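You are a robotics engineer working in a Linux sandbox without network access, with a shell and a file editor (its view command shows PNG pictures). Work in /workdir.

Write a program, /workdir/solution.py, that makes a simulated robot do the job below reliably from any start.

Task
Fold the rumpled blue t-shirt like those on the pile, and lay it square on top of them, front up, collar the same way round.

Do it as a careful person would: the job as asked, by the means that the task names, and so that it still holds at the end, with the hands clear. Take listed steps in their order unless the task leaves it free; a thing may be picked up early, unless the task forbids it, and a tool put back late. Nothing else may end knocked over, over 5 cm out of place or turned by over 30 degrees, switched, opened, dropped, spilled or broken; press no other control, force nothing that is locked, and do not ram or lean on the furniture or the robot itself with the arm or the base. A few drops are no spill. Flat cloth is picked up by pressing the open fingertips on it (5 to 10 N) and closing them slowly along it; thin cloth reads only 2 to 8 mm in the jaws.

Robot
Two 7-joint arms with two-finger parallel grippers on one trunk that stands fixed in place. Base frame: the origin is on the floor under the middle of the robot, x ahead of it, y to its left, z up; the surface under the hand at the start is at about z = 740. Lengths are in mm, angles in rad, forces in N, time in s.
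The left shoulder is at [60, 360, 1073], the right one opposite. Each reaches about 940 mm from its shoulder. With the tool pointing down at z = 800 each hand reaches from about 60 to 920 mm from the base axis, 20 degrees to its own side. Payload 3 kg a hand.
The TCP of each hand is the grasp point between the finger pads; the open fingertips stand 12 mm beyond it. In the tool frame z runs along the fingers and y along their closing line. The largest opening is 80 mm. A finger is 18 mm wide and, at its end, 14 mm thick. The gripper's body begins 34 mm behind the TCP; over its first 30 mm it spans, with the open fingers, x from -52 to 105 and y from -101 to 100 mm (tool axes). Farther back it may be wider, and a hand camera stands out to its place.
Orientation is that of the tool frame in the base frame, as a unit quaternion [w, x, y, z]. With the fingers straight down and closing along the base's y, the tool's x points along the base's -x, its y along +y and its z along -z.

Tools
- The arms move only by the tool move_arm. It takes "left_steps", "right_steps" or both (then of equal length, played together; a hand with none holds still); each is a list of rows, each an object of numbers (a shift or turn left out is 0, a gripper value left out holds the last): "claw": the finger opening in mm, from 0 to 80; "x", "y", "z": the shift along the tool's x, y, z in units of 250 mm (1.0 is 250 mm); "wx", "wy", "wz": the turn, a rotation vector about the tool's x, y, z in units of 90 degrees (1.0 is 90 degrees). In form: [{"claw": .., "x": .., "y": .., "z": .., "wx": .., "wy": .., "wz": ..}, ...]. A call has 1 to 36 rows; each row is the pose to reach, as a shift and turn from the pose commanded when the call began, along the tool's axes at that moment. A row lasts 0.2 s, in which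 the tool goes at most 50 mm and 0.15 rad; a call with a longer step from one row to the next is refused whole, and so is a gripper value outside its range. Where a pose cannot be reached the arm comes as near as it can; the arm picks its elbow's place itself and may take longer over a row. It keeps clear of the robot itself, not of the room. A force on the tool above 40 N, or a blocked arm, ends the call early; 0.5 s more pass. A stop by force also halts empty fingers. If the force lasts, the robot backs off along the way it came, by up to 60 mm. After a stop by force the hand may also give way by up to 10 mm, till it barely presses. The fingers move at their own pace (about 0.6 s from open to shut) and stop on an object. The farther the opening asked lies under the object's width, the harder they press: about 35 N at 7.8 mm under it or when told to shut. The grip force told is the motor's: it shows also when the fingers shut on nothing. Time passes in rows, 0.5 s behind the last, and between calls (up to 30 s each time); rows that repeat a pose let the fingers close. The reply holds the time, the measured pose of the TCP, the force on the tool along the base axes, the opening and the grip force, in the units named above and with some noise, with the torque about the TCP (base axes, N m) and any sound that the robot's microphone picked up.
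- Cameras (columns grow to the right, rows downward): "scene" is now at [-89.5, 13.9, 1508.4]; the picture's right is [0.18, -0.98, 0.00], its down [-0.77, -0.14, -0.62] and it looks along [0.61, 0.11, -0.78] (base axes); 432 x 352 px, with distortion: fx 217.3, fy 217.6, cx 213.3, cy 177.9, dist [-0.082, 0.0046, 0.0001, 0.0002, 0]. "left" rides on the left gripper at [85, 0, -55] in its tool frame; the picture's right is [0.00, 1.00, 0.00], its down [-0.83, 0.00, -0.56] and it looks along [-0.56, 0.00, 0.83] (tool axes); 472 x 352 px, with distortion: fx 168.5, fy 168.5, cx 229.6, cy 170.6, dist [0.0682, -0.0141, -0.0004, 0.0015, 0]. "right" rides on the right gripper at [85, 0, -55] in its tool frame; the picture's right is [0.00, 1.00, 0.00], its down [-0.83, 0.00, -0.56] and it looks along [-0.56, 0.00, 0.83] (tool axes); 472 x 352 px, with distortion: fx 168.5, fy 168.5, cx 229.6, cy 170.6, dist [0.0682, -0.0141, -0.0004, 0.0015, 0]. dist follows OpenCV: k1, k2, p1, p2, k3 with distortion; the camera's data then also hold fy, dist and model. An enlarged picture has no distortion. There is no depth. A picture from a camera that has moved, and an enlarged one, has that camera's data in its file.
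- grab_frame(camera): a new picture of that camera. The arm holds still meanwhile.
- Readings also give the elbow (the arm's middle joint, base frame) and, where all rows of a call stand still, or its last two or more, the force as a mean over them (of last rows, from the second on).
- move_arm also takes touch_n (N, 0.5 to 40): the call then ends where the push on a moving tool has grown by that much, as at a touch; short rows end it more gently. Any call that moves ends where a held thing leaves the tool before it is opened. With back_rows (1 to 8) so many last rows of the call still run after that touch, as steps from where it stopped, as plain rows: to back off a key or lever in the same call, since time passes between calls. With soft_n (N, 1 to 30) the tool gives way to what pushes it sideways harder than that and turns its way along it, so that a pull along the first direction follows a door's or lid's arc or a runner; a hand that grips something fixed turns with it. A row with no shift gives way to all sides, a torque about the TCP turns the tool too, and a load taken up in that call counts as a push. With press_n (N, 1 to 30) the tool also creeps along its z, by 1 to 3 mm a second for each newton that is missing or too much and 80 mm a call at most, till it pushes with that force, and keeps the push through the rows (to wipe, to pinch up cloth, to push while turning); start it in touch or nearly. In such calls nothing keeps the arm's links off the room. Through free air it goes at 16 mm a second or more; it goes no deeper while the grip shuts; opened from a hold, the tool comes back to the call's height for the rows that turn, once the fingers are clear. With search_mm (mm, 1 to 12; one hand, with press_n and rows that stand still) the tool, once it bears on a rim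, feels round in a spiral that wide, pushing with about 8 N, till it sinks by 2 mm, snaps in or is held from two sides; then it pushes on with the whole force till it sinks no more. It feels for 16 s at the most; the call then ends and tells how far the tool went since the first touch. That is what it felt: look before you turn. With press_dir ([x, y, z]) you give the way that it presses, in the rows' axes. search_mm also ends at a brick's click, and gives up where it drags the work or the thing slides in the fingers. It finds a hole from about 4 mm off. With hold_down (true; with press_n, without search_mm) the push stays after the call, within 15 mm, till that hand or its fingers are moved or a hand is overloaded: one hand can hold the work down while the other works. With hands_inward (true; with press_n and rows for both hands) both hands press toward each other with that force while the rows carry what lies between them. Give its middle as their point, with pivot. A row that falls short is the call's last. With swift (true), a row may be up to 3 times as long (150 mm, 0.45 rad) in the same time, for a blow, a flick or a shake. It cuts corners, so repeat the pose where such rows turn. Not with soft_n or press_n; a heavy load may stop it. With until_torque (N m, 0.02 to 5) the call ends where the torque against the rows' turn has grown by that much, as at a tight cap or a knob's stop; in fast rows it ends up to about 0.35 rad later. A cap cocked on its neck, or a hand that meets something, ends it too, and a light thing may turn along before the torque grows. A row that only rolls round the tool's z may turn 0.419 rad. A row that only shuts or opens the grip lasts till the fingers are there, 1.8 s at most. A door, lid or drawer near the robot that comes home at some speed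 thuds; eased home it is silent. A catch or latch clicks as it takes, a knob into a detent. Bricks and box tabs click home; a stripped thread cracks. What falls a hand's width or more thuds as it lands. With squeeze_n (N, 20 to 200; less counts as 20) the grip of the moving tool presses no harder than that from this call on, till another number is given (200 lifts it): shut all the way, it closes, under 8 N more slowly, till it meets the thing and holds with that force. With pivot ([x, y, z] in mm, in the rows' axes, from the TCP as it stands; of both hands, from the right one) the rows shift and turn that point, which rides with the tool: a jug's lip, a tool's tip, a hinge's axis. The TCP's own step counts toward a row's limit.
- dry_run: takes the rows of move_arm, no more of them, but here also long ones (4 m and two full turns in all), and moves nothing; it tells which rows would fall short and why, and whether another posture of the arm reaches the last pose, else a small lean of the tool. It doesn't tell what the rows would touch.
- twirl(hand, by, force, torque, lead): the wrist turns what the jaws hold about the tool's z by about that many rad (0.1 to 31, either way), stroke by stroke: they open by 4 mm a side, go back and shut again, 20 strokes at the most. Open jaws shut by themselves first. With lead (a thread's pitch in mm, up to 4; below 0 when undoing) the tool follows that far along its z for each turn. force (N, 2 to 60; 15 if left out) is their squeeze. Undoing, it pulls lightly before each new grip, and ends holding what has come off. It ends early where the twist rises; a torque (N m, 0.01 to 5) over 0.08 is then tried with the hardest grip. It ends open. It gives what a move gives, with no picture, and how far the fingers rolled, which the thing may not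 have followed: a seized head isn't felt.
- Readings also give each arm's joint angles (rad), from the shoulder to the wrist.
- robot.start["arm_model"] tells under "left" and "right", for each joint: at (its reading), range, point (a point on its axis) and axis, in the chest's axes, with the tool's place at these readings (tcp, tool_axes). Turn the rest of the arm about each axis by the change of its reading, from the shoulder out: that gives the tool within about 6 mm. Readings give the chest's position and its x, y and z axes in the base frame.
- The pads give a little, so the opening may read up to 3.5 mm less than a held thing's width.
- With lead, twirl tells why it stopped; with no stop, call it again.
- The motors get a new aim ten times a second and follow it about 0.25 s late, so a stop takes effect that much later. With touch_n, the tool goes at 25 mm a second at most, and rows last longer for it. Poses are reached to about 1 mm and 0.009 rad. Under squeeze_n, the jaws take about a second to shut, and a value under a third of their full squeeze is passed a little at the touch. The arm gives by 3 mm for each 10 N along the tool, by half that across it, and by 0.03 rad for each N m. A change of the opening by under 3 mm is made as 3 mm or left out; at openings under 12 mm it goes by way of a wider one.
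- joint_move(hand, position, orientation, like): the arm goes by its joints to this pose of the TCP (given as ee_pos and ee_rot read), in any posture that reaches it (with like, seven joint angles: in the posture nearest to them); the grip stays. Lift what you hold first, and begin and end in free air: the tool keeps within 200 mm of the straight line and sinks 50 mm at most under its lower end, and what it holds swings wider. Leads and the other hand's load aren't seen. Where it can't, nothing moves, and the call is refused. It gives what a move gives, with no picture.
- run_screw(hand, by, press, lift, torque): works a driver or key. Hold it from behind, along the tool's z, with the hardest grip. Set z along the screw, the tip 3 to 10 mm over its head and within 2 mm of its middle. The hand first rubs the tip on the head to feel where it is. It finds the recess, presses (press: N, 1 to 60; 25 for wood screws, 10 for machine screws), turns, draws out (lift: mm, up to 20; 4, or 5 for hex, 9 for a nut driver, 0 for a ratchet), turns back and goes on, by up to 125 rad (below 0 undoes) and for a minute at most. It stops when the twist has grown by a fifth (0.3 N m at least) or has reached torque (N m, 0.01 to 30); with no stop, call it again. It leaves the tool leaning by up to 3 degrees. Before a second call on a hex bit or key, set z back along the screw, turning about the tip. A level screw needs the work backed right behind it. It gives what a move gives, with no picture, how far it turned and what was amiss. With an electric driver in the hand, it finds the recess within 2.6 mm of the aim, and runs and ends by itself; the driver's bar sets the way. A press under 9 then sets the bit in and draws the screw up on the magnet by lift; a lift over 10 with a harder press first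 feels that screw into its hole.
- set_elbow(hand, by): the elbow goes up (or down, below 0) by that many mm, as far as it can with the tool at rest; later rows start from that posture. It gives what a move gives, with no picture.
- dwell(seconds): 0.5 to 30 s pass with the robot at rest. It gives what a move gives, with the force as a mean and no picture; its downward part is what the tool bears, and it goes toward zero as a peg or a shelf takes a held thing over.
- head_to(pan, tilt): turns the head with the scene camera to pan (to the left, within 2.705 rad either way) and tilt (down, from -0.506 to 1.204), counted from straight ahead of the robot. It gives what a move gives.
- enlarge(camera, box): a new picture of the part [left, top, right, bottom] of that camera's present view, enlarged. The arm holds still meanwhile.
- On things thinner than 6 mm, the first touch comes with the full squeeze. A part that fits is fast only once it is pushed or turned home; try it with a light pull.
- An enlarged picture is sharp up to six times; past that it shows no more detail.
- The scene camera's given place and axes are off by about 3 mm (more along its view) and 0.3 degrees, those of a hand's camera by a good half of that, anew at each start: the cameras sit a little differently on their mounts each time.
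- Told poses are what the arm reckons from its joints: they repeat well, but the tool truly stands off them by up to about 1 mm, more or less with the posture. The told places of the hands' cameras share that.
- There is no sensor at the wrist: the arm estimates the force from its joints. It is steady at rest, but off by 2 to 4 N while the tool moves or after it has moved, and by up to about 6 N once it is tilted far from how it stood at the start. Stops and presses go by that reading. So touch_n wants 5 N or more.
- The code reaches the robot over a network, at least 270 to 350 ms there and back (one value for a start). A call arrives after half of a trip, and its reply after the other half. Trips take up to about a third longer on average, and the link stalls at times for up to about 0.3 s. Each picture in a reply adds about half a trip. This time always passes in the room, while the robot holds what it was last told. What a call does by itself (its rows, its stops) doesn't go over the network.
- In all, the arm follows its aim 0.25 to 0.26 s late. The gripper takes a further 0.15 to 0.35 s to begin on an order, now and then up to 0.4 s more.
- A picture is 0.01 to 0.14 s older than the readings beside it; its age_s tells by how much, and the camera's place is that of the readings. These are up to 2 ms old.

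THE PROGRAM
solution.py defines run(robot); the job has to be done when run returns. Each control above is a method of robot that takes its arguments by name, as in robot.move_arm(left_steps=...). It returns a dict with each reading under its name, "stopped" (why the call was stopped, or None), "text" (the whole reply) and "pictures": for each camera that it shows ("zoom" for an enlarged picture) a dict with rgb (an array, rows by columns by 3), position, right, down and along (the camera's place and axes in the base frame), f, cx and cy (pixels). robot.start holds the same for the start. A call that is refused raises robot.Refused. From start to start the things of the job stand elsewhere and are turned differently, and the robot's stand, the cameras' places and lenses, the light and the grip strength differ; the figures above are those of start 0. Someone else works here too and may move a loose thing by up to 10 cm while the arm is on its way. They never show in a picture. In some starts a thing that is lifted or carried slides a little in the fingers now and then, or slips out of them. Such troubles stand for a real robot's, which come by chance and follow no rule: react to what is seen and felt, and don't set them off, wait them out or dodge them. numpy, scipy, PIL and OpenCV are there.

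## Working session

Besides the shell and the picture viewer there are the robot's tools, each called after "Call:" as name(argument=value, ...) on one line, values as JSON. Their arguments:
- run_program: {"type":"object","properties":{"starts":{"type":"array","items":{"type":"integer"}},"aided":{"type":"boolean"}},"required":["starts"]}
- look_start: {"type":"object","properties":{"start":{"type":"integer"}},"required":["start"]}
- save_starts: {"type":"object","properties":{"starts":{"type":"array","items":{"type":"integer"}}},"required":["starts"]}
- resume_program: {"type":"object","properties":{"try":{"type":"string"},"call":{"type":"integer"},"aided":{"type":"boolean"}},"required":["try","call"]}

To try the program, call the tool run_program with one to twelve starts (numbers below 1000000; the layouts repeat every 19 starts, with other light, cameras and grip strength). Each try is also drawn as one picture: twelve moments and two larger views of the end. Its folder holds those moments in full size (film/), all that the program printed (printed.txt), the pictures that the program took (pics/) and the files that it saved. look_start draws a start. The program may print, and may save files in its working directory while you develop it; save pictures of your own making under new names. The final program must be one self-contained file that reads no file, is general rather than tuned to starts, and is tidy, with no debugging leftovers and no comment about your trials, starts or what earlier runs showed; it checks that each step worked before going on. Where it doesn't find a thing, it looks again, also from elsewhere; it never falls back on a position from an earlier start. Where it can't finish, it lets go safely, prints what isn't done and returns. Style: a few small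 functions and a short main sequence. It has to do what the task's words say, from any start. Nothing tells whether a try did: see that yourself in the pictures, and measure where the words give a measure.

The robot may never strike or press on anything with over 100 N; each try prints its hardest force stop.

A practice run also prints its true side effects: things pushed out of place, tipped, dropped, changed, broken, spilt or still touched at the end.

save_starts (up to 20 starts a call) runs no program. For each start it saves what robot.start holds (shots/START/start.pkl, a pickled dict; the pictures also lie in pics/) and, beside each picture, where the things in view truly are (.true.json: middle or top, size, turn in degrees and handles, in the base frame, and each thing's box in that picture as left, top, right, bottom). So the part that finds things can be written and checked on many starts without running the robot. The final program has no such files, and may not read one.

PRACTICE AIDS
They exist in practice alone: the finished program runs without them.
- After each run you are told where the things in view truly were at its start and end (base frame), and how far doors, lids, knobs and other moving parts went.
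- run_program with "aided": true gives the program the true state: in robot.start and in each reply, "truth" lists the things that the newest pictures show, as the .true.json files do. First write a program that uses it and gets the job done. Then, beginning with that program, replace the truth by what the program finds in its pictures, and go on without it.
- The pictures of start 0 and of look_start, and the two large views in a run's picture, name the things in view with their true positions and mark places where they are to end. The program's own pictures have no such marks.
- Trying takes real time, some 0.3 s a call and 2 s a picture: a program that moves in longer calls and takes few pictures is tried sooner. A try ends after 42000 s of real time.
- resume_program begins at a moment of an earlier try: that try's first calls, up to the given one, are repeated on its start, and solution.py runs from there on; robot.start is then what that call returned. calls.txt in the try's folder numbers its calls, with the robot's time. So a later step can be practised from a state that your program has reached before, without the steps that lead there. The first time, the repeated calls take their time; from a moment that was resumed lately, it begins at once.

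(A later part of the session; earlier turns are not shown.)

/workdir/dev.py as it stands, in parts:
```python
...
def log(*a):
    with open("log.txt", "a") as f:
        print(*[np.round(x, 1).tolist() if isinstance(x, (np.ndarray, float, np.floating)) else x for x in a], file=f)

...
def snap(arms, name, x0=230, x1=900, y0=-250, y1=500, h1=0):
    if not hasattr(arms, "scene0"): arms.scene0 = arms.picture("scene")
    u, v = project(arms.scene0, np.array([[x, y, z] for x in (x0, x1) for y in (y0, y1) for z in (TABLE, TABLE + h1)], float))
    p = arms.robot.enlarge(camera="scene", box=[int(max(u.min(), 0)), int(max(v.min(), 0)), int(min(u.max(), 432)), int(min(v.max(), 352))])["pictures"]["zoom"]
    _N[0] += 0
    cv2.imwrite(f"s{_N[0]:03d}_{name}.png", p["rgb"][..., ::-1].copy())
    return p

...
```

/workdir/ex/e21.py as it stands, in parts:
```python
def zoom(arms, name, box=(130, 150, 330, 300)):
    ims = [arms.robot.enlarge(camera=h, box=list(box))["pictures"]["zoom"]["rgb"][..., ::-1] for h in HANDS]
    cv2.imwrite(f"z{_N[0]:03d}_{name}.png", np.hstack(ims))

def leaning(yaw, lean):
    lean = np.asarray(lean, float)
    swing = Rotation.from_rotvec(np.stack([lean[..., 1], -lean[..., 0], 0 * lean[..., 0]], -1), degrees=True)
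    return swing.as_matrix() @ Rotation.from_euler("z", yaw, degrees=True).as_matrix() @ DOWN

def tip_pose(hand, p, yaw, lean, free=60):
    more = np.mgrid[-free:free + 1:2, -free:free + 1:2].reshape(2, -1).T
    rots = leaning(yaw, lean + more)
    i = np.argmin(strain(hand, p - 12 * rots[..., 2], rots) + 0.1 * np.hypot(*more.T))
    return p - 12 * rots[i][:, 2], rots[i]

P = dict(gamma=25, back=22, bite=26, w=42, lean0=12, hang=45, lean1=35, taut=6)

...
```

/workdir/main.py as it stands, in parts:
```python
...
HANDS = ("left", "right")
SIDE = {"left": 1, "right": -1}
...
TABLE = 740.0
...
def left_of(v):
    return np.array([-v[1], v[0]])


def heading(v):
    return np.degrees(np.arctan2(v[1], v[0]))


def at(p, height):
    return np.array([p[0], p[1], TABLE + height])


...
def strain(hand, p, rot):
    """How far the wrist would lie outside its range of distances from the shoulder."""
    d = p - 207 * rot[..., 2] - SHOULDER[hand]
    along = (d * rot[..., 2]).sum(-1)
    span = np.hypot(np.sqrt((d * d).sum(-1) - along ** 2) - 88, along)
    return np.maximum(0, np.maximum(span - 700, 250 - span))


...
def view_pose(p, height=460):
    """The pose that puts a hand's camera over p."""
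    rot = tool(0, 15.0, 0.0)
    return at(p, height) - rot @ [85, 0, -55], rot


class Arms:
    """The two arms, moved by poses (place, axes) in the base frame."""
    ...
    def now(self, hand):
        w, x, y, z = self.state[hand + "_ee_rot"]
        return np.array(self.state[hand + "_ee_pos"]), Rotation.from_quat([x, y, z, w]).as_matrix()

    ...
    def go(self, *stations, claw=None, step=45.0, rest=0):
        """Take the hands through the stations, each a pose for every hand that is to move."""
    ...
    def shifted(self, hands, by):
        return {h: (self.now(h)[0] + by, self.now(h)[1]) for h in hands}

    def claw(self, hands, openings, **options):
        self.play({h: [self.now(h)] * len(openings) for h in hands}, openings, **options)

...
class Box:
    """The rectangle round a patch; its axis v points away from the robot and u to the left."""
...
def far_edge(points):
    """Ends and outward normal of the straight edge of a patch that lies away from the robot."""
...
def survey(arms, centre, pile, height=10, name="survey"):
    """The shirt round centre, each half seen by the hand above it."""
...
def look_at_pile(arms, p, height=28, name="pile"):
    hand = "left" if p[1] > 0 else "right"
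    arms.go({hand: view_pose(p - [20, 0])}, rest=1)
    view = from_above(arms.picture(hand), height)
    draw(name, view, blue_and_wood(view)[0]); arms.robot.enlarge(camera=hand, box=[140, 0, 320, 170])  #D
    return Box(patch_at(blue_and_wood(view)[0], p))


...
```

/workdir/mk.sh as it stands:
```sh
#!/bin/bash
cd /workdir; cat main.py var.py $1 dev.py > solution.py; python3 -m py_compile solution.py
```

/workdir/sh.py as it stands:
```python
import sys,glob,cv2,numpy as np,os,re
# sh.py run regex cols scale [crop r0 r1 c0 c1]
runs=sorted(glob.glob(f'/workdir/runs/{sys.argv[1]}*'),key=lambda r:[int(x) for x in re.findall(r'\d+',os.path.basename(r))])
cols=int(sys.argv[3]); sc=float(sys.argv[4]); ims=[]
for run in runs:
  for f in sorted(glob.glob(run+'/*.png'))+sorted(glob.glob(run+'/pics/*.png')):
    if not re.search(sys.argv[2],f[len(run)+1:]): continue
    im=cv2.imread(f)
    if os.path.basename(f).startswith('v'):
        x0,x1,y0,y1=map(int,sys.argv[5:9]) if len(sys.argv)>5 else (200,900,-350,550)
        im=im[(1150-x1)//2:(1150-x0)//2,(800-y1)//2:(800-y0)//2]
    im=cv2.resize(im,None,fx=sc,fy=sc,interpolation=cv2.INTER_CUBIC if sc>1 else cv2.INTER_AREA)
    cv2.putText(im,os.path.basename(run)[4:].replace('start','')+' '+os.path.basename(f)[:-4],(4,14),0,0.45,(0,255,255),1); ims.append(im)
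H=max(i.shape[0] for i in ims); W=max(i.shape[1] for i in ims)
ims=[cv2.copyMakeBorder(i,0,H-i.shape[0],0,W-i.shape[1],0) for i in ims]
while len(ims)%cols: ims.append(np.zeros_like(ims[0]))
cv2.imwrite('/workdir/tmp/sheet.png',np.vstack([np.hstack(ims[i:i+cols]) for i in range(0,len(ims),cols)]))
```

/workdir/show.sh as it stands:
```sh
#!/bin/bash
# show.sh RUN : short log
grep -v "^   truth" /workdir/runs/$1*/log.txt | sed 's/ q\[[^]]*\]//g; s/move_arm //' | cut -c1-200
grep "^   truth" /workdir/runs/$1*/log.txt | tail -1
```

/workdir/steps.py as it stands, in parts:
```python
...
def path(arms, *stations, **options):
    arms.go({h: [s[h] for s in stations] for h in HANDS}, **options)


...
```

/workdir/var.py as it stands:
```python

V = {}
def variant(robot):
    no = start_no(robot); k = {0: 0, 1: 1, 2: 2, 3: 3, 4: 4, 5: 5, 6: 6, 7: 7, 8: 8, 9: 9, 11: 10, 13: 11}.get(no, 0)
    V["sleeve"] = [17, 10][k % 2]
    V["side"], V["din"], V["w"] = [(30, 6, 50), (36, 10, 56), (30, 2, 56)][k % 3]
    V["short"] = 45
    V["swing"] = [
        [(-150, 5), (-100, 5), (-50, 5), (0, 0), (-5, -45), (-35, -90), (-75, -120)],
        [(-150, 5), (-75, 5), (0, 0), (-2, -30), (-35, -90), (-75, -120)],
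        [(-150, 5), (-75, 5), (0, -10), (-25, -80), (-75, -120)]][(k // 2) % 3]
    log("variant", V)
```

View /workdir/tmp/sheet.png

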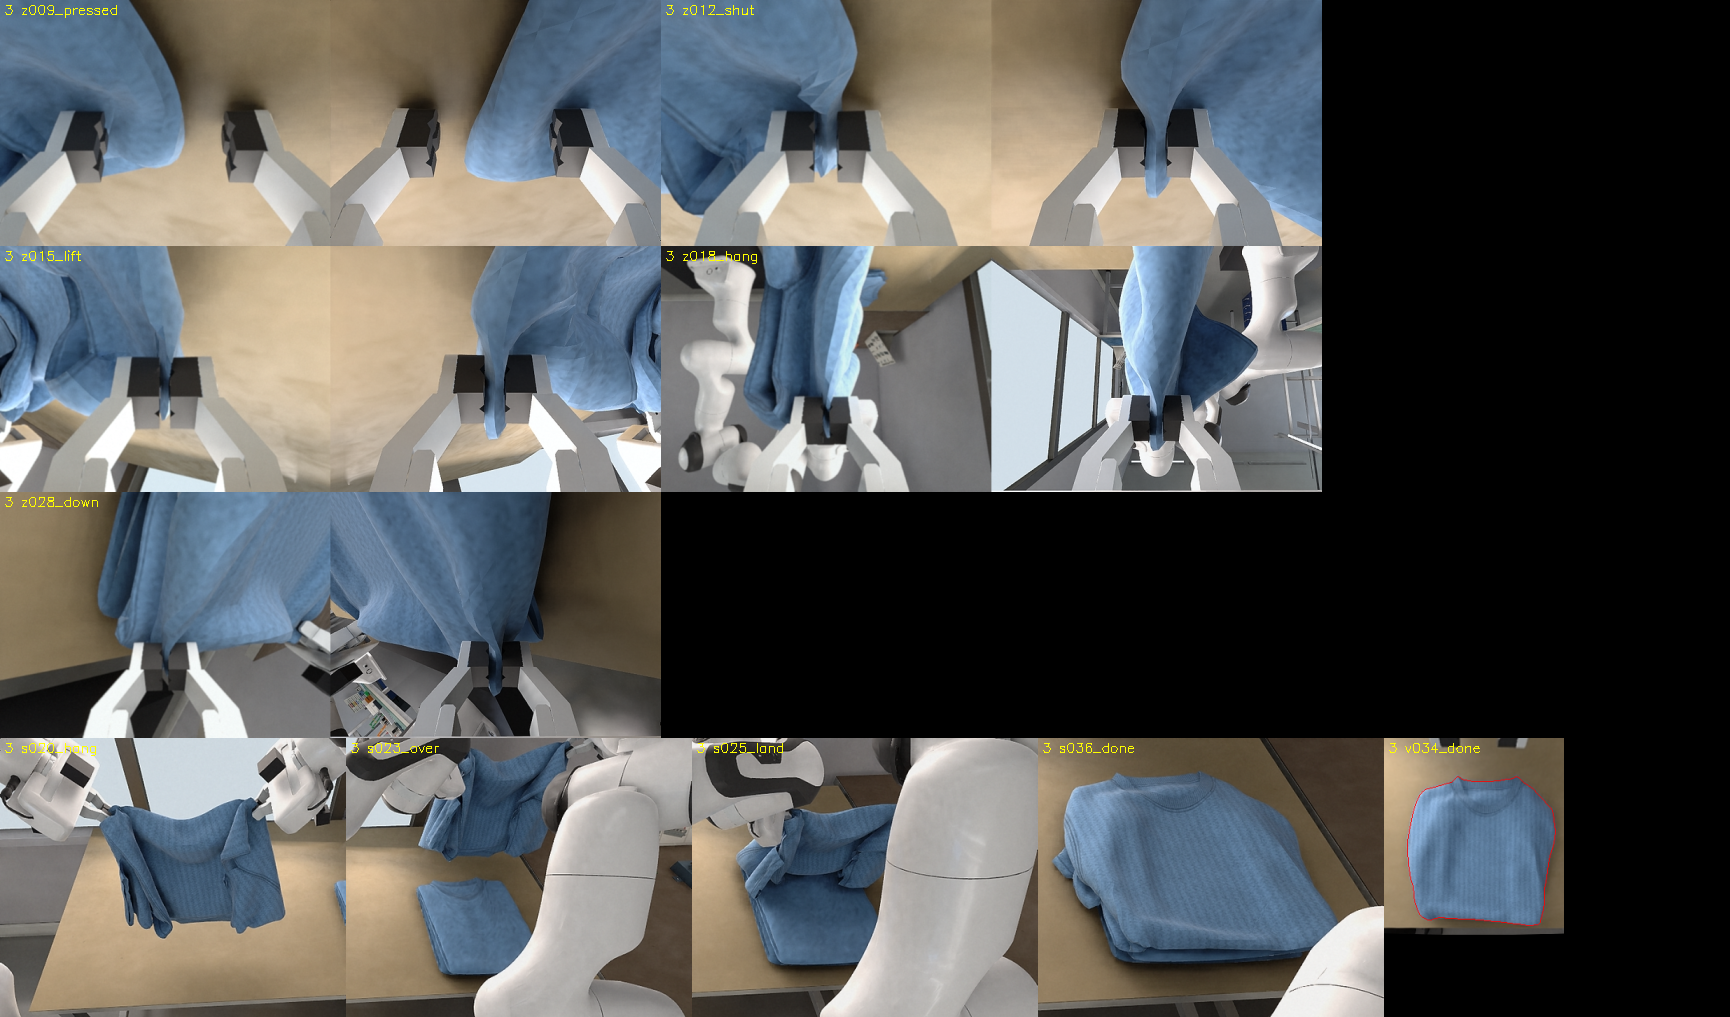

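```bash
cd /workdir && python3 - <<'E'
s=open('ex/e21.py').read()
open('ex/common.py','w').write(s[:s.index('P = dict')])
E
cat > ex/e22b.py <<'E'
P = {"left": dict(side=42, bite=42, w=62, h=8, cap=22), "right": dict(side=42, bite=62, w=44, h=0, cap=0)}

def main(robot):
    arms = Arms(robot)
    arms.state = robot.dwell(seconds=0.5)
    pile = Box(np.array([[469 + a, -486 + b] for a in (-178, 178) for b in (-141, 141)], float))
    shirt = survey(arms, np.array([440., 40.]), pile)
    ends, v = far_edge(shirt)
    def st(h, z, o):
        q = P[h]
        inner = ends[h] - SIDE[h] * q["side"] * left_of(v) - q["bite"] * v
        lean = min(q["cap"], np.degrees(np.arcsin(min(1, q["h"] / (o + 14)))))
        rot = leaning(heading(v) - SIDE[h] * 90, -lean * v)
        out = rot[:, 1] * np.sign(rot[:2, 1] @ v)
        if not q["h"]: return at(inner + q["w"] / 2 * v, z) - 12 * rot[:, 2], rot
        return at(inner, z) + o / 2 * out - 12 * rot[:, 2], rot
    arms.go({h: st(h, 120, 62) for h in HANDS}, {h: st(h, 55, 62) for h in HANDS}, claw=62)
    arms.go({h: st(h, 15, P[h]["w"]) for h in HANDS}, step=25)
    def play(parts, **kw):
        base = {h: arms.now(h)[0][2] - st(h, 8, arms.state[h + "_opening"])[0][2] for h in HANDS}
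        rows = {h + "_steps": arms.rows(h, [st(h, 8 + base[h], max(8, P[h]["w"] * k)) for k in parts], [P[h]["w"] * k for k in parts]) for h in HANDS}
        arms.state = robot.move_arm(**rows, **kw)
    play([1] * 5, press_n=9)
    zoom(arms, "pressed")
    play([.9, .8, .7, .6, .5, .4, .4], press_n=9)
    zoom(arms, "half")
    play([.3, .2, .1, 0, 0, 0], press_n=9)
    if max(arms.state[h + "_opening"] for h in HANDS) > 15: arms.claw(HANDS, [0] * 3)
    zoom(arms, "shut")
    tips = {h: arms.now(h)[0] + 12 * arms.now(h)[1][:, 2] for h in HANDS}
    grip = (tips["left"] + tips["right"])[:2] / 2
    half = abs((tips["left"] - tips["right"])[1]) / 2
    def held(p, z, v):
        return {h: tip_pose(h, at(p + SIDE[h] * half * left_of(v), z), heading(v) - SIDE[h] * 90, -10 * v) for h in HANDS}
    arms.go(held(grip - 20 * v, 70, v), step=30)
    zoom(arms, "lift")
    arms.go(held(grip - 140 * v, 250, v), held(grip - 200 * v, 420, v), step=40)
    zoom(arms, "hang", (80, 80, 380, 305))
    snap(arms, "hang", grip[0] - 300, grip[0] - 100, grip[1] - 250, grip[1] + 250, 450)
E
cat ex/common.py ex/e22b.py > ex/e22.py; ./mk.sh ex/e22.py
```

```text
(no output)
```

Call:
resume_program(try="013_start3", call=41, aided=true)

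```text
start 3: the program ran to its end; ended at 122 s after 23 calls; force stops 0; side effects: ln tee is still touched; picture: runs/017_start3/film.png
truly, at the start (base frame, mm): blue t-shirt middle [563.0, 4.0, 751.0], its own corners (two of the hem, then the upper outer ends) [[337.0, 253.0, 742.0], [305.0, -187.0, 741.0], [681.0, -265.0, 763.0], [726.0, 224.0, 741.0]], the middle of its top edge [720.0, -23.0, 742.0], 56% lying open; folded blue t-shirt middle [474.0, -484.0, 769.0], turned -89.0 degrees; folded blue t-shirt middle [491.0, -479.0, 749.0], turned -91.0 degrees
truly, at the end (base frame, mm): blue t-shirt middle [390.0, 67.0, 1025.0], its own corners (two of the hem, then the upper outer ends) [[371.0, 123.0, 944.0], [391.0, -3.0, 941.0], [380.0, 74.0, 954.0], [343.0, 88.0, 949.0]], the middle of its top edge [385.0, 54.0, 832.0], 8% lying open
```

```bash
cd /workdir && ./show.sh 017_; python3 sh.py 017_ '^[zs].*png' 2 0.7
```

```text
#1 dwell t=93.5/1 l[510,240,1125] F-0.8 o35.4 r[510,-160,1124] F-0.9 o35.4
#2 t=94.7/1 l[508,240,1125] F0.2 o35.4 r[509,-160,1125] F-1.0 o35.4
#5 t=99.7/8 l[629,166,804] F-0.3 o62.3 r[598,-35,807] F-0.3 o62.3
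#6 t=101.0/18 l[628,165,764] F0.7 o62.3 r[597,-36,767] F0.4 o62.3
#7 t=102.8/41 l[628,166,757] F7.9 o62.3 r[597,-36,760] F7.1 o42.9
#10 t=106.0/84 l[613,166,757] F7.2 o24.1 r[597,-35,760] F8.9 o17.7
#13 t=113.8/206 l[604,166,759] F8.9 o8.4 r[597,-36,760] F9.8 o5.2
#16 t=116.2/240 l[579,166,818] F-0.7 o7.8 r[580,-37,817] F-1.4 o4.9
#19 t=120.3/289 l[401,167,1171] F-2.8 o7.8 r[400,-32,1172] F-2.3 o4.9
   truth {centre: [388, 67, 1025], corners: [[308, -42, 883], [419, -65, 1160], [418, 190, 1147], [351, 201, 864]], top_z: 1190, own_corners: [[368, 123, 944], [387, -3, 941], [378, 74, 954], [341, 87, 950]], lies_open: 08, neck: [379, 54, 832]}
```

View /workdir/tmp/sheet.png

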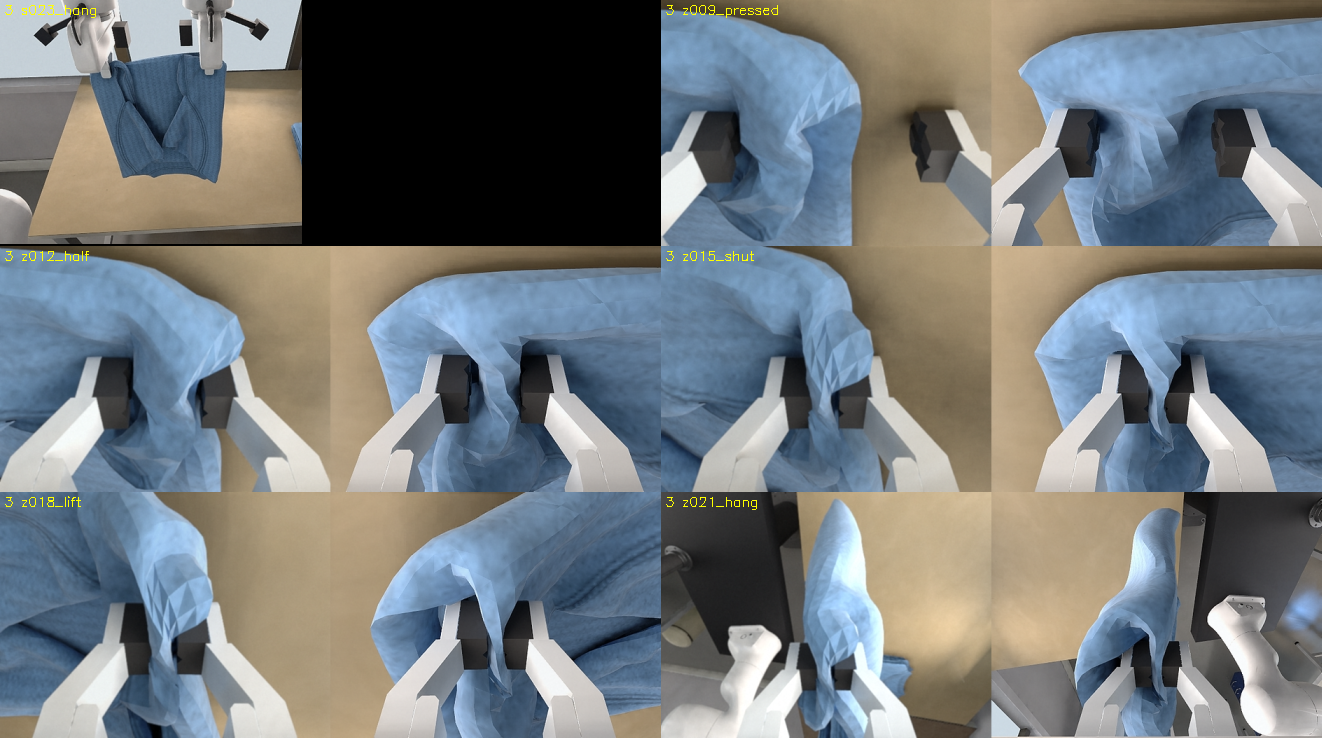

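```bash
cd /workdir && cat > ex/e23b.py <<'E'
P = dict(side=42, bite=40, w=62, lean1=42, taut=4, inward=10)

def clamp(arms, inner, v):
    w = P["w"]
    def st(h, z, o):
        lean = min(22, np.degrees(np.arcsin(min(1, 8 / (o + 14)))))
        rot = leaning(heading(v) - SIDE[h] * 90, -lean * v)
        out = rot[:, 1] * np.sign(rot[:2, 1] @ v)
        return at(inner[h], z) + o / 2 * out - 12 * rot[:, 2], rot
    arms.go({h: st(h, 120, w) for h in HANDS}, {h: st(h, 55, w) for h in HANDS}, claw=w)
    arms.go({h: st(h, 13, w) for h in HANDS}, step=25)
    os_ = [w] * 5 + [w * k for k in (.9, .8, .7, .6, .5, .4, .3, .2, .1, 0, 0, 0)]
    arms.play({h: [st(h, 13, max(8, o)) for o in os_] for h in HANDS}, os_, press_n=9)
    if max(arms.state[h + "_opening"] for h in HANDS) > 15: arms.claw(HANDS, [0] * 3)

def main(robot):
    arms = Arms(robot)
    arms.state = robot.dwell(seconds=0.5)
    pile = Box(np.array([[469 + a, -486 + b] for a in (-178, 178) for b in (-141, 141)], float))
    shirt = survey(arms, np.array([440., 40.]), pile)
    ends, v = far_edge(shirt)
    inner = {h: ends[h] - SIDE[h] * P["side"] * left_of(v) - P["bite"] * v for h in HANDS}
    clamp(arms, inner, v)
    zoom(arms, "shut")
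    grip = (inner["left"] + inner["right"]) / 2
    half = np.linalg.norm(inner["left"] - inner["right"]) / 2 + P["taut"]
    length = grip @ v - (shirt @ v).min()
    log("half", half, "length", length)
    def held(p, z, v, lean, free=70):
        return {h: tip_pose(h, at(p + SIDE[h] * half * left_of(v), z), heading(v) - SIDE[h] * 90, lean * v - SIDE[h] * P["inward"] * left_of(v), free) for h in HANDS}
    arms.go(held(grip - 15 * v, 70, v, -20), held(grip - 130 * v, 250, v, -10), held(grip - 180 * v, length + 100, v, 0), step=40)
    snap(arms, "hang", grip[0] - 300, grip[0] - 100, grip[1] - 250, grip[1] + 250, 450)
    top, v = 39, pile.v
    far = pile.middle + 187 * v
    while max(strain(h, *p) for h, p in held(far, top + length + 20, v, 10).items()) > 12:
        far = far - 3 * v
    log("far", far - pile.middle)
    near = pile.middle + (187 - length) * v
    arms.go(held(far - 80 * v, top + length + 60, v, 10), step=35)
    arms.go(held(far, top + length + 30, v, 10), step=20, rest=3)
    snap(arms, "over", pile.middle[0] - 250, pile.middle[0] + 250, pile.middle[1] - 250, pile.middle[1] + 250, 400)
    arms.go(held(far, top + length, v, 10), held(far - 45 * v, top + length - 35, v, 12), held(far - 130 * v, top + length - 105, v, 20), step=25)
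    snap(arms, "land", pile.middle[0] - 250, pile.middle[0] + 300, pile.middle[1] - 250, pile.middle[1] + 250, 250)
    arms.go(held(near + 95 * v, top + 135, v, 30), held(near + 28 * v, top + 58, v, P["lean1"], 0), held(near, top + 20, v, P["lean1"], 0), step=25)
    zoom(arms, "down", (80, 80, 380, 305))
    arms.claw(HANDS, [24] * 2)
    arms.go(held(near - 50 * v, top + 42, v, P["lean1"], 0), step=12)
    arms.go(held(near - 50 * v, top + 100, v, P["lean1"] - 10, 0), held(near + 100 * v, top + 300, v, 0))
    arms.go({"left": view_pose(np.array([450, 250])), "right": view_pose(pile.middle)})
    done = look_at_pile(arms, pile.middle, 45, "done")
    log("done", done.middle - pile.middle, done.length, done.width)
    snap(arms, "done", pile.middle[0] - 220, pile.middle[0] + 220, pile.middle[1] - 180, pile.middle[1] + 180, 60)
E
cat ex/common.py ex/e23b.py > ex/e23.py; ./mk.sh ex/e23.py
cat > both.sh <<'E'
#!/bin/bash
cd /workdir; python3 sh.py $1 '^z.*png' 2 0.6; cp tmp/sheet.png tmp/a.png; python3 sh.py $1 '^[sv].*png' 5 0.8 250 750 -700 -250; python3 -c "
import cv2,numpy as np
a,b=cv2.imread('tmp/a.png'),cv2.imread('tmp/sheet.png');W=max(a.shape[1],b.shape[1])
cv2.imwrite('tmp/sheet.png',np.vstack([cv2.copyMakeBorder(i,0,0,0,W-i.shape[1],0) for i in (a,b)]))"
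E
chmod +x both.sh
```

```text
(no output)
```

Call:
resume_program(try="013_start3", call=41, aided=true)

```text
start 3: the program ran to its end; ended at 132 s after 18 calls; force stops 0; side effects: ln tee is still touched; picture: runs/018_start3/film.png
truly, at the start (base frame, mm): blue t-shirt middle [563.0, 4.0, 751.0], its own corners (two of the hem, then the upper outer ends) [[337.0, 253.0, 742.0], [305.0, -187.0, 741.0], [681.0, -265.0, 763.0], [726.0, 224.0, 741.0]], the middle of its top edge [720.0, -23.0, 742.0], 56% lying open; folded blue t-shirt middle [474.0, -484.0, 769.0], turned -89.0 degrees; folded blue t-shirt middle [491.0, -479.0, 749.0], turned -91.0 degrees
truly, at the end (base frame, mm): blue t-shirt middle [474.0, -496.0, 804.0], its own corners (two of the hem, then the upper outer ends) [[532.0, -465.0, 781.0], [538.0, -535.0, 798.0], [481.0, -590.0, 780.0], [505.0, -384.0, 780.0]], the middle of its top edge [668.0, -506.0, 766.0], 26% lying open; folded blue t-shirt middle [474.0, -484.0, 769.0], turned -89.0 degrees; folded blue t-shirt middle [491.0, -479.0, 749.0], turned -91.0 degrees
EXC Failed('a hand fell 60 mm short of its place')
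```

```bash
cd /workdir && ./show.sh 018_; ./both.sh 018_
```

```text
#1 dwell t=93.5/1 l[510,240,1125] F-0.8 o35.4 r[510,-160,1124] F-0.9 o35.4
#2 t=94.7/2 l[508,240,1125] F0.2 o35.4 r[509,-160,1125] F-1.0 o35.4
#5 t=99.7/9 l[631,166,804] F-0.8 o62.3 r[630,-36,804] F-1.1 o62.3
#6 t=101.6/26 l[630,165,762] F0.2 o62.3 r[629,-35,761] F0.6 o62.3
#7 t=110.7/151 l[608,166,758] F8.7 o8.4 r[608,-35,759] F8.0 o6.1
half 105.0 length 331.3
#10 t=115.1/208 l[419,172,1180] F-1.1 o7.8 r[416,-42,1179] F-0.3 o6.1
far [178.0, 0.0]
#13 t=121.5/285 l[564,-374,1177] F-0.5 o7.8 r[565,-593,1182] F-0.8 o6.1
#14 t=124.0/312 l[640,-373,1144] F-0.2 o7.8 r[645,-593,1152] F-1.0 o6.1
#16 t=127.4/349 l[511,-378,1017] F-0.8 o7.8 r[513,-592,1016] F-0.5 o6.1
#18 t=131.8/402 l[353,-379,856] F-1.0 o7.5 r[345,-592,846] F-0.7 o6.1
Traceback (most recent call last):
  File "solution.py", line 506, in run
    main(Spy(robot))
    ~~~~^^^^^^^^^^^^
  File "solution.py", line 447, in main
    arms.go(held(near + 95 * v, top + 135, v, 30), held(near + 28 * v, top + 58, v, P["lean1"], 0), held(near, top + 20, v, P["lean1"], 0), step=25)
    ~~~~~~~^^^^^^^^^^^^^^^^^^^^^^^^^^^^^^^^^^^^^^^^^^^^^^^^^^^^^^^^^^^^^^^^^^^^^^^^^^^^^^^^^^^^^^^^^^^^^^^^^^^^^^^^^^^^^^^^^^^^^^^^^^^^^^^^^^^^^^^^^
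  File "solution.py", line 118, in go
    self.play({h: t[i:i + 22] for h, t in tracks.items()}, [claw] * 22)
    ~~~~~~~~~^^^^^^^^^^^^^^^^^^^^^^^^^^^^^^^^^^^^^^^^^^^^^^^^^^^^^^^^^^
  File "solution.py", line 105, in play
    raise Failed(self.state["stopped"] or "a hand fell %.0f mm short of its place" % miss)
<run_path>.Failed: a hand fell 60 mm short of its place

   truth {centre: [538, -497, 876], corners: [[470, -602, 805], [662, -599, 765], [662, -395, 776], [507, -348, 997]], top_z: 1034, own_corners: [[532, -465, 781], [551, -541, 811], [481, -585, 780], [505, -384, 780]], lies_open: 0.14, neck: [667, -508, 750]}
```

View /workdir/tmp/sheet.png

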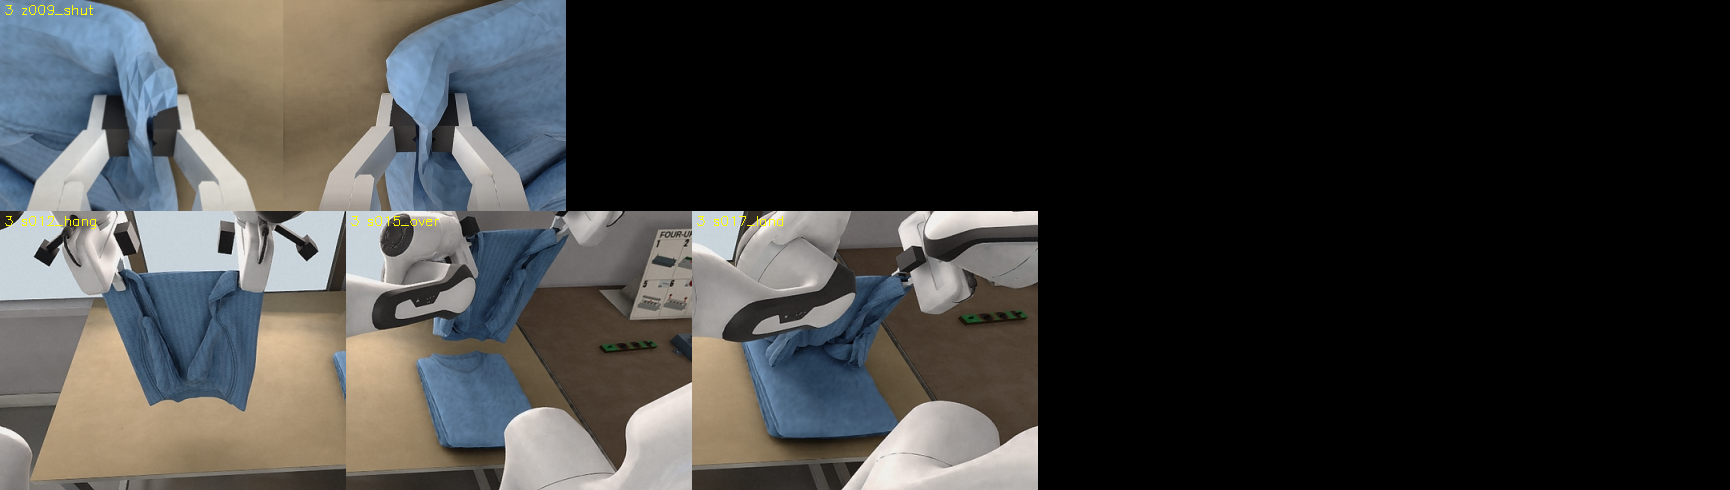

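```bash
cd /workdir && grep -A1 -E "^#(10|13|14|16|18) " runs/018_start3/log.txt | cut -c1-300; python3 - <<'E'
import sys; sys.path.insert(0,'/workdir')
import numpy as np, kin
np.set_printoptions(precision=2,suppress=True,linewidth=150)
import re
for l in open('/workdir/runs/018_start3/log.txt'):
    if l.startswith('#18 '):
        for h,q in zip(('left','right'),re.findall(r'q(\[[^]]*\])',l)):
            print(h,kin.fk(h,np.array(eval(q)))[2].round())
E
```

```text
#10 move_arm t=115.1/208 l[419,172,1180] F-1.1 o7.8 q[1.8,-1.1,-0.9,2.3,-0.7,1.6,-0.4] r[416,-42,1179] F-0.3 o6.1 q[1.0,-0.4,-0.3,2.2,0.0,1.2,-0.8]
   truth {centre: [411, 62, 1029], corners: [[380, 179, 867], [354, -42, 868], [428, -77, 1162], [429, 200, 1175]], top_z: 1199, own_corners: [[393, 101, 951], [425, -8, 957], [396, 73, 951], [354, 118, 953]], lies_open: 06, neck: [439, 54, 832]}
--
#13 move_arm t=121.5/285 l[564,-374,1177] F-0.5 o7.8 q[1.2,0.8,-0.4,0.9,0.3,0.6,-0.7] r[565,-593,1182] F-0.8 o6.1 q[1.0,-0.4,-1.3,1.9,-0.2,1.2,-1.8]
#14 move_arm t=124.0/312 l[640,-373,1144] F-0.2 o7.8 q[1.0,1.1,-0.2,0.7,0.4,0.1,-0.9] r[645,-593,1152] F-1.0 o6.1 q[1.6,-0.5,-1.8,1.7,-0.2,1.2,-1.8]
   truth {centre: [646, -487, 1003], corners: [[604, -593, 837], [662, -625, 1136], [689, -373, 1061], [591, -373, 920]], top_z: 1169, own_corners: [[582, -437, 894], [663, -550, 925], [585, -511, 916], [642, -369, 922]], lies_open: 07, neck: [665, -498, 804]}
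#16 move_arm t=127.4/349 l[511,-378,1017] F-0.8 o7.8 q[1.3,1.0,-0.5,1.0,0.3,0.8,-0.6] r[513,-592,1016] F-0.5 o6.1 q[0.8,-0.5,-1.3,2.4,-0.3,0.6,-1.9]
   truth {centre: [538, -497, 876], corners: [[470, -602, 805], [662, -599, 765], [662, -395, 776], [507, -348, 997]], top_z: 1034, own_corners: [[532, -465, 781], [551, -541, 811], [481, -585, 780], [505, -384, 780]], lies_open: 0.14, neck: [667, -508, 750]}
#18 move_arm t=131.8/402 l[353,-379,856] F-1.0 o7.5 q[1.8,1.1,-0.8,1.4,0.0,0.5,-0.1] r[345,-592,846] F-0.7 o6.1 q[0.4,-1.2,-2.0,2.8,-1.6,0.4,-1.7]
Traceback (most recent call last):
left [[  60.  360. 1073.]
 [  60.  360. 1073.]
 [  -4.   86. 1216.]
 [  48.   47. 1165.]
 [ 246. -252. 1005.]
 [ 246. -252. 1005.]
 [ 318. -355.  947.]]
right [[  60. -360. 1073.]
 [  60. -360. 1073.]
 [-211. -475. 1187.]
 [-194. -549. 1155.]
 [ 138. -612.  954.]
 [ 138. -612.  954.]
 [ 273. -616.  925.]]
```

View /workdir/runs/018_start3/film.png

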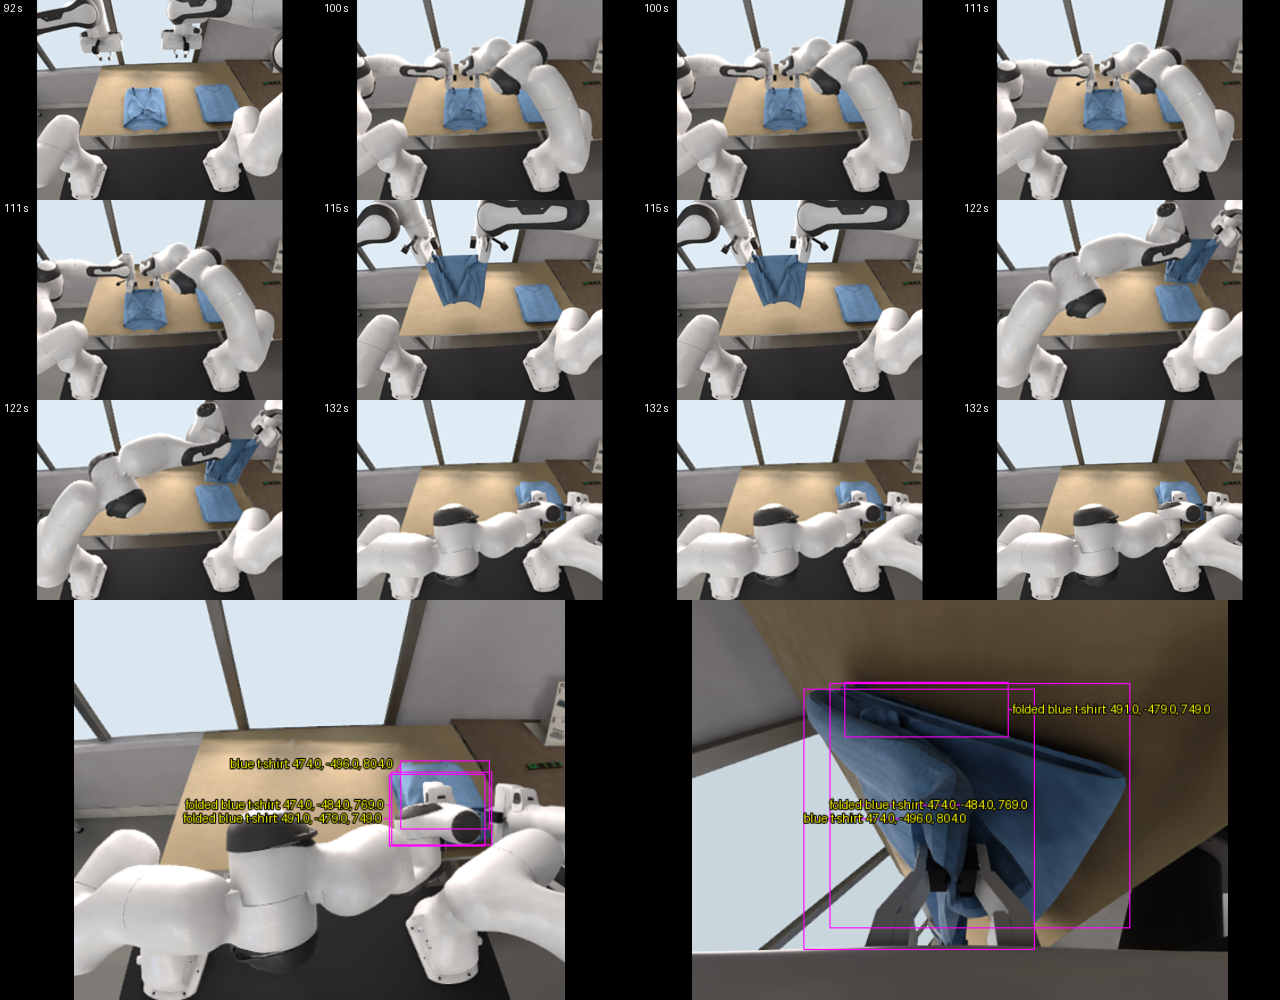

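```bash
cd /workdir && python3 - <<'E'
s=open('ex/e23b.py').read()
i=s.index('    def held(p, z, v, lean, free=70)')
s=s[:i]+'''    def held(p, z, inward=0, fwd=0, yaw=0, more=0):
        out = {}
        for h in HANDS:
            rot = leaning(-SIDE[h] * (90 - yaw), [0, 0]) 
            rot = Rotation.from_euler("y", -fwd, degrees=True).as_matrix() @ Rotation.from_euler("x", -SIDE[h] * inward, degrees=True).as_matrix() @ rot
            out[h] = (at(p + [0, SIDE[h] * (half + more)], z) - 12 * rot[:, 2], rot)
        return out
    P0 = np.array([520, 40.])
    arms.go(held(grip - 15 * v, 70, 0, -20), held(grip - 110 * v, 250, 0, -10), held(P0, length + 80), step=40)
    def read(name):
        t = robot.r.grab_frame(camera="scene")["truth"]
        t = [x for x in (t if isinstance(t, list) else t["things"]) if x["name"] == "blue t-shirt"][0]
        c = np.array(t["own_corners"]) - [*P0, TABLE + length + 80]
        log("READ", name, "hemL", c[0], "slL", c[3], "| hemR", c[1], "slR", c[2], "| neck", np.array(t["neck"]) - [*P0, TABLE + length + 80])
    for name, kw in (("neutral", {}), ("fwd50", dict(fwd=50)), ("yaw30", dict(yaw=30)), ("neutral", {}), ("more-15", dict(more=-12, inward=8)), ("more+10", dict(more=10)), ("in25", dict(inward=25)), ("in45", dict(inward=45)), ("in45yaw", dict(inward=45, yaw=30)), ("in45 more", dict(inward=45, more=-20)), ("neutral", {})):
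        try:
            arms.go(held(P0, length + 80, **kw), step=20, rest=7)
        except Failed as e: log("FAIL", e)
        read(name)
        snap(arms, name, P0[0] - 50, P0[0] + 50, P0[1] - 220, P0[1] + 220, 430)
'''
open('ex/e24.py','w').write(open('ex/common.py').read()+s)
E
./mk.sh ex/e24.py
```

```text
(no output)
```

Call:
resume_program(try="013_start3", call=41, aided=true)

```text
start 3: the program ran to its end; ended at 159 s after 44 calls; force stops 0; side effects: ln tee is still touched; picture: runs/019_start3/film.png
truly, at the start (base frame, mm): blue t-shirt middle [563.0, 4.0, 751.0], its own corners (two of the hem, then the upper outer ends) [[337.0, 253.0, 742.0], [305.0, -187.0, 741.0], [681.0, -265.0, 763.0], [726.0, 224.0, 741.0]], the middle of its top edge [720.0, -23.0, 742.0], 56% lying open; folded blue t-shirt middle [474.0, -484.0, 769.0], turned -89.0 degrees; folded blue t-shirt middle [491.0, -479.0, 749.0], turned -91.0 degrees
truly, at the end (base frame, mm): blue t-shirt middle [513.0, 33.0, 1004.0], its own corners (two of the hem, then the upper outer ends) [[485.0, 88.0, 878.0], [527.0, -27.0, 904.0], [457.0, -75.0, 906.0], [472.0, 157.0, 928.0]], the middle of its top edge [533.0, 29.0, 813.0], 7% lying open
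```

```bash
cd /workdir && grep -E "READ|FAIL|Trace|Error" runs/019_start3/log.txt | sed 's/\.0//g'; python3 sh.py 019_ '^s.*png' 4 0.8
```

```text
READ neutral hemL [-24, 49, -219.6] slL [-67, 61, -218.6] | hemR [1, -80, -216.6] slR [-27, 0, -225.6] | neck [5, -11, -333.6]
READ fwd50 hemL [-11, 50, -223.6] slL [-53, 63, -224.6] | hemR [23, -80, -216.6] slR [-58, -73, -243.6] | neck [27, -12, -333.6]
READ yaw30 hemL [-9, 31, -220.6] slL [-57, 38, -216.6] | hemR [4, -75, -219.6] slR [-68, -55, -234.6] | neck [8, -11, -338.6]
READ neutral hemL [-20, 37, -221.6] slL [-61, 70, -220.6] | hemR [8, -78, -220.6] slR [-68, -77, -238.6] | neck [8, -11, -338.6]
READ more-15 hemL [-33, 8, -234.6] slL [-54, 78, -221.6] | hemR [18, -61, -221.6] slR [-67, -64, -236.6] | neck [17, -12, -344.6]
READ more+10 hemL [-39, 42, -244.6] slL [-52, 110, -223.6] | hemR [9, -69, -225.6] slR [-67, -103, -238.6] | neck [10, -10, -337.6]
READ in25 hemL [-63, 15, -242.6] slL [-29, 112, -219.6] | hemR [20, -53, -217.6] slR [-60, -88, -236.6] | neck [21, -7, -344.6]
READ in45 hemL [-68, 22, -235.6] slL [-19, 112, -215.6] | hemR [20, -44, -213.6] slR [-53, -90, -236.6] | neck [7, -1, -342.6]
READ in45yaw hemL [-71, 4, -233.6] slL [-24, 97, -214.6] | hemR [20, -50, -217.6] slR [-54, -82, -237.6] | neck [21, -6, -345.6]
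READ in45 more hemL [-69, 13, -244.6] slL [-16, 98, -215.6] | hemR [28, -44, -218.6] slR [-46, -81, -239.6] | neck [19, -5, -349.6]
READ neutral hemL [-35, 48, -271.6] slL [-48, 117, -221.6] | hemR [7, -67, -245.6] slR [-63, -115, -243.6] | neck [13, -11, -336.6]
```

View /workdir/tmp/sheet.png

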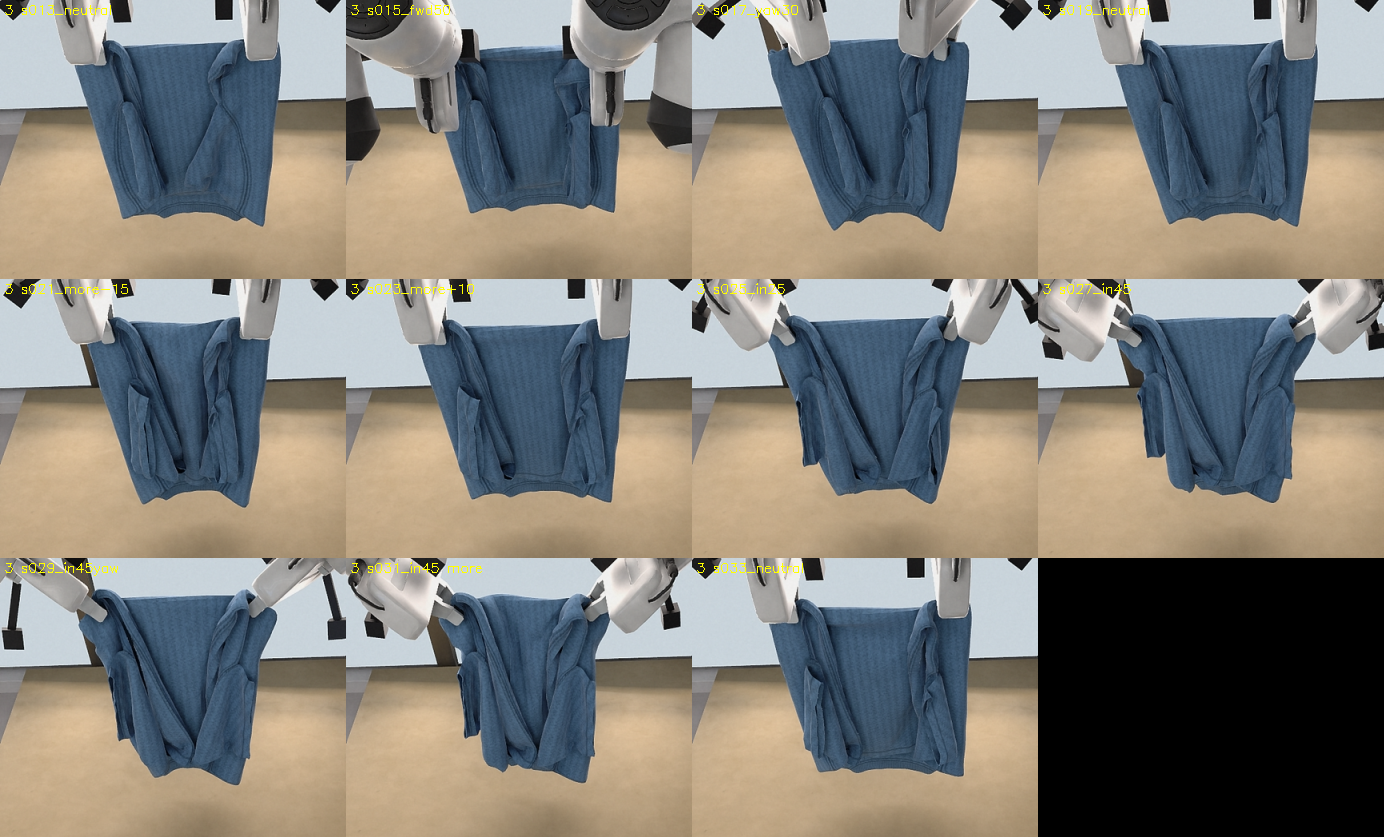

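```bash
cd /workdir && python3 - <<'E'
s=open('ex/e23b.py').read()
i=s.index('    def held(p, z, v, lean, free=70)')
s=s[:i]+'''    def held(p, z, v, lean, inward=(0, 0), free=70):
        return {h: tip_pose(h, at(p + SIDE[h] * half * left_of(v), z), heading(v) - SIDE[h] * 90, lean * v - SIDE[h] * i * left_of(v), free) for h, i in zip(HANDS, inward)}
    top, L = 39, length + 20
    far = pile.middle + 162 * pile.v
    arms.go(held(grip - 15 * v, 70, v, -20), held(grip - 110 * v, 250, v, -10), held(np.array([520, grip[1] - 40]), L + 70, v, 0), held(far - 70 * pile.v, top + L + 40, pile.v, 0), step=45)
    v = pile.v
    arms.go(held(far, top + L + 12, v, 0), step=25, rest=2)
    snap(arms, "over", pile.middle[0] - 250, pile.middle[0] + 250, pile.middle[1] - 250, pile.middle[1] + 250, 400)
    arms.go(*[held(far - x * v, top + L - z, v, 0) for x, z in ((15, 17), (60, 57), (160, 147))], step=25)
    snap(arms, "land", pile.middle[0] - 250, pile.middle[0] + 300, pile.middle[1] - 250, pile.middle[1] + 250, 250)
    near = far - (L - 12) * v
    for lean, inward in ((40, 25), (30, 25), (30, 10), (20, 25), (20, 10), (10, 20), (0, 20)):
        sts = [held(near + 100 * v, top + 145, v, lean / 2, (inward, 0)), held(near + 35 * v, top + 75, v, lean, (inward, 0), 0), held(near, top + 22, v, lean, (inward, 0), 0), held(near - 50 * v, top + 42, v, lean, (inward, 0), 0)]
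        r = robot.r.dry_run(**{h + "_steps": arms.rows(h, [s[h] for s in sts], [None] * 9) for h in HANDS})
        log("DRY", lean, inward, {k: r[k] for k in r if k != "text"}.keys() if lean == 40 else "", r["text"][:330].replace("\\n", " | "))
        if "short" not in r["text"] and "not" not in r["text"]: break
    arms.go(*sts[:3], step=25)
    zoom(arms, "down", (80, 80, 380, 305))
    arms.claw(HANDS, [24] * 2)
    arms.go(sts[3], step=12)
    arms.go(arms.shifted(HANDS, [0, 0, 70]), held(near + 100 * v, top + 300, v, 0))
    arms.go({"left": view_pose(np.array([450, 250])), "right": view_pose(pile.middle)})
    done = look_at_pile(arms, pile.middle, 45, "done")
    log("done", done.middle - pile.middle, done.length, done.width)
    snap(arms, "done", pile.middle[0] - 220, pile.middle[0] + 220, pile.middle[1] - 180, pile.middle[1] + 180, 60)
'''
open('ex/e25.py','w').write(open('ex/common.py').read()+s)
E
./mk.sh ex/e25.py
```

```text
(no output)
```

Call:
resume_program(try="013_start3", call=41, aided=true)

```text
start 3: the program ran to its end; ended at 146 s after 34 calls; force stops 0; side effects: none; picture: runs/020_start3/film.png
truly, at the start (base frame, mm): blue t-shirt middle [563.0, 4.0, 751.0], its own corners (two of the hem, then the upper outer ends) [[337.0, 253.0, 742.0], [305.0, -187.0, 741.0], [681.0, -265.0, 763.0], [726.0, 224.0, 741.0]], the middle of its top edge [720.0, -23.0, 742.0], 56% lying open; folded blue t-shirt middle [474.0, -484.0, 769.0], turned -89.0 degrees; folded blue t-shirt middle [491.0, -479.0, 749.0], turned -91.0 degrees
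truly, at the end (base frame, mm): blue t-shirt middle [411.0, -494.0, 793.0], its own corners (two of the hem, then the upper outer ends) [[485.0, -472.0, 781.0], [500.0, -542.0, 798.0], [439.0, -562.0, 780.0], [450.0, -373.0, 781.0]], the middle of its top edge [603.0, -503.0, 781.0], 28% lying open; folded blue t-shirt middle [474.0, -484.0, 769.0], turned -89.0 degrees; folded blue t-shirt middle [491.0, -479.0, 749.0], turned -91.0 degrees
```

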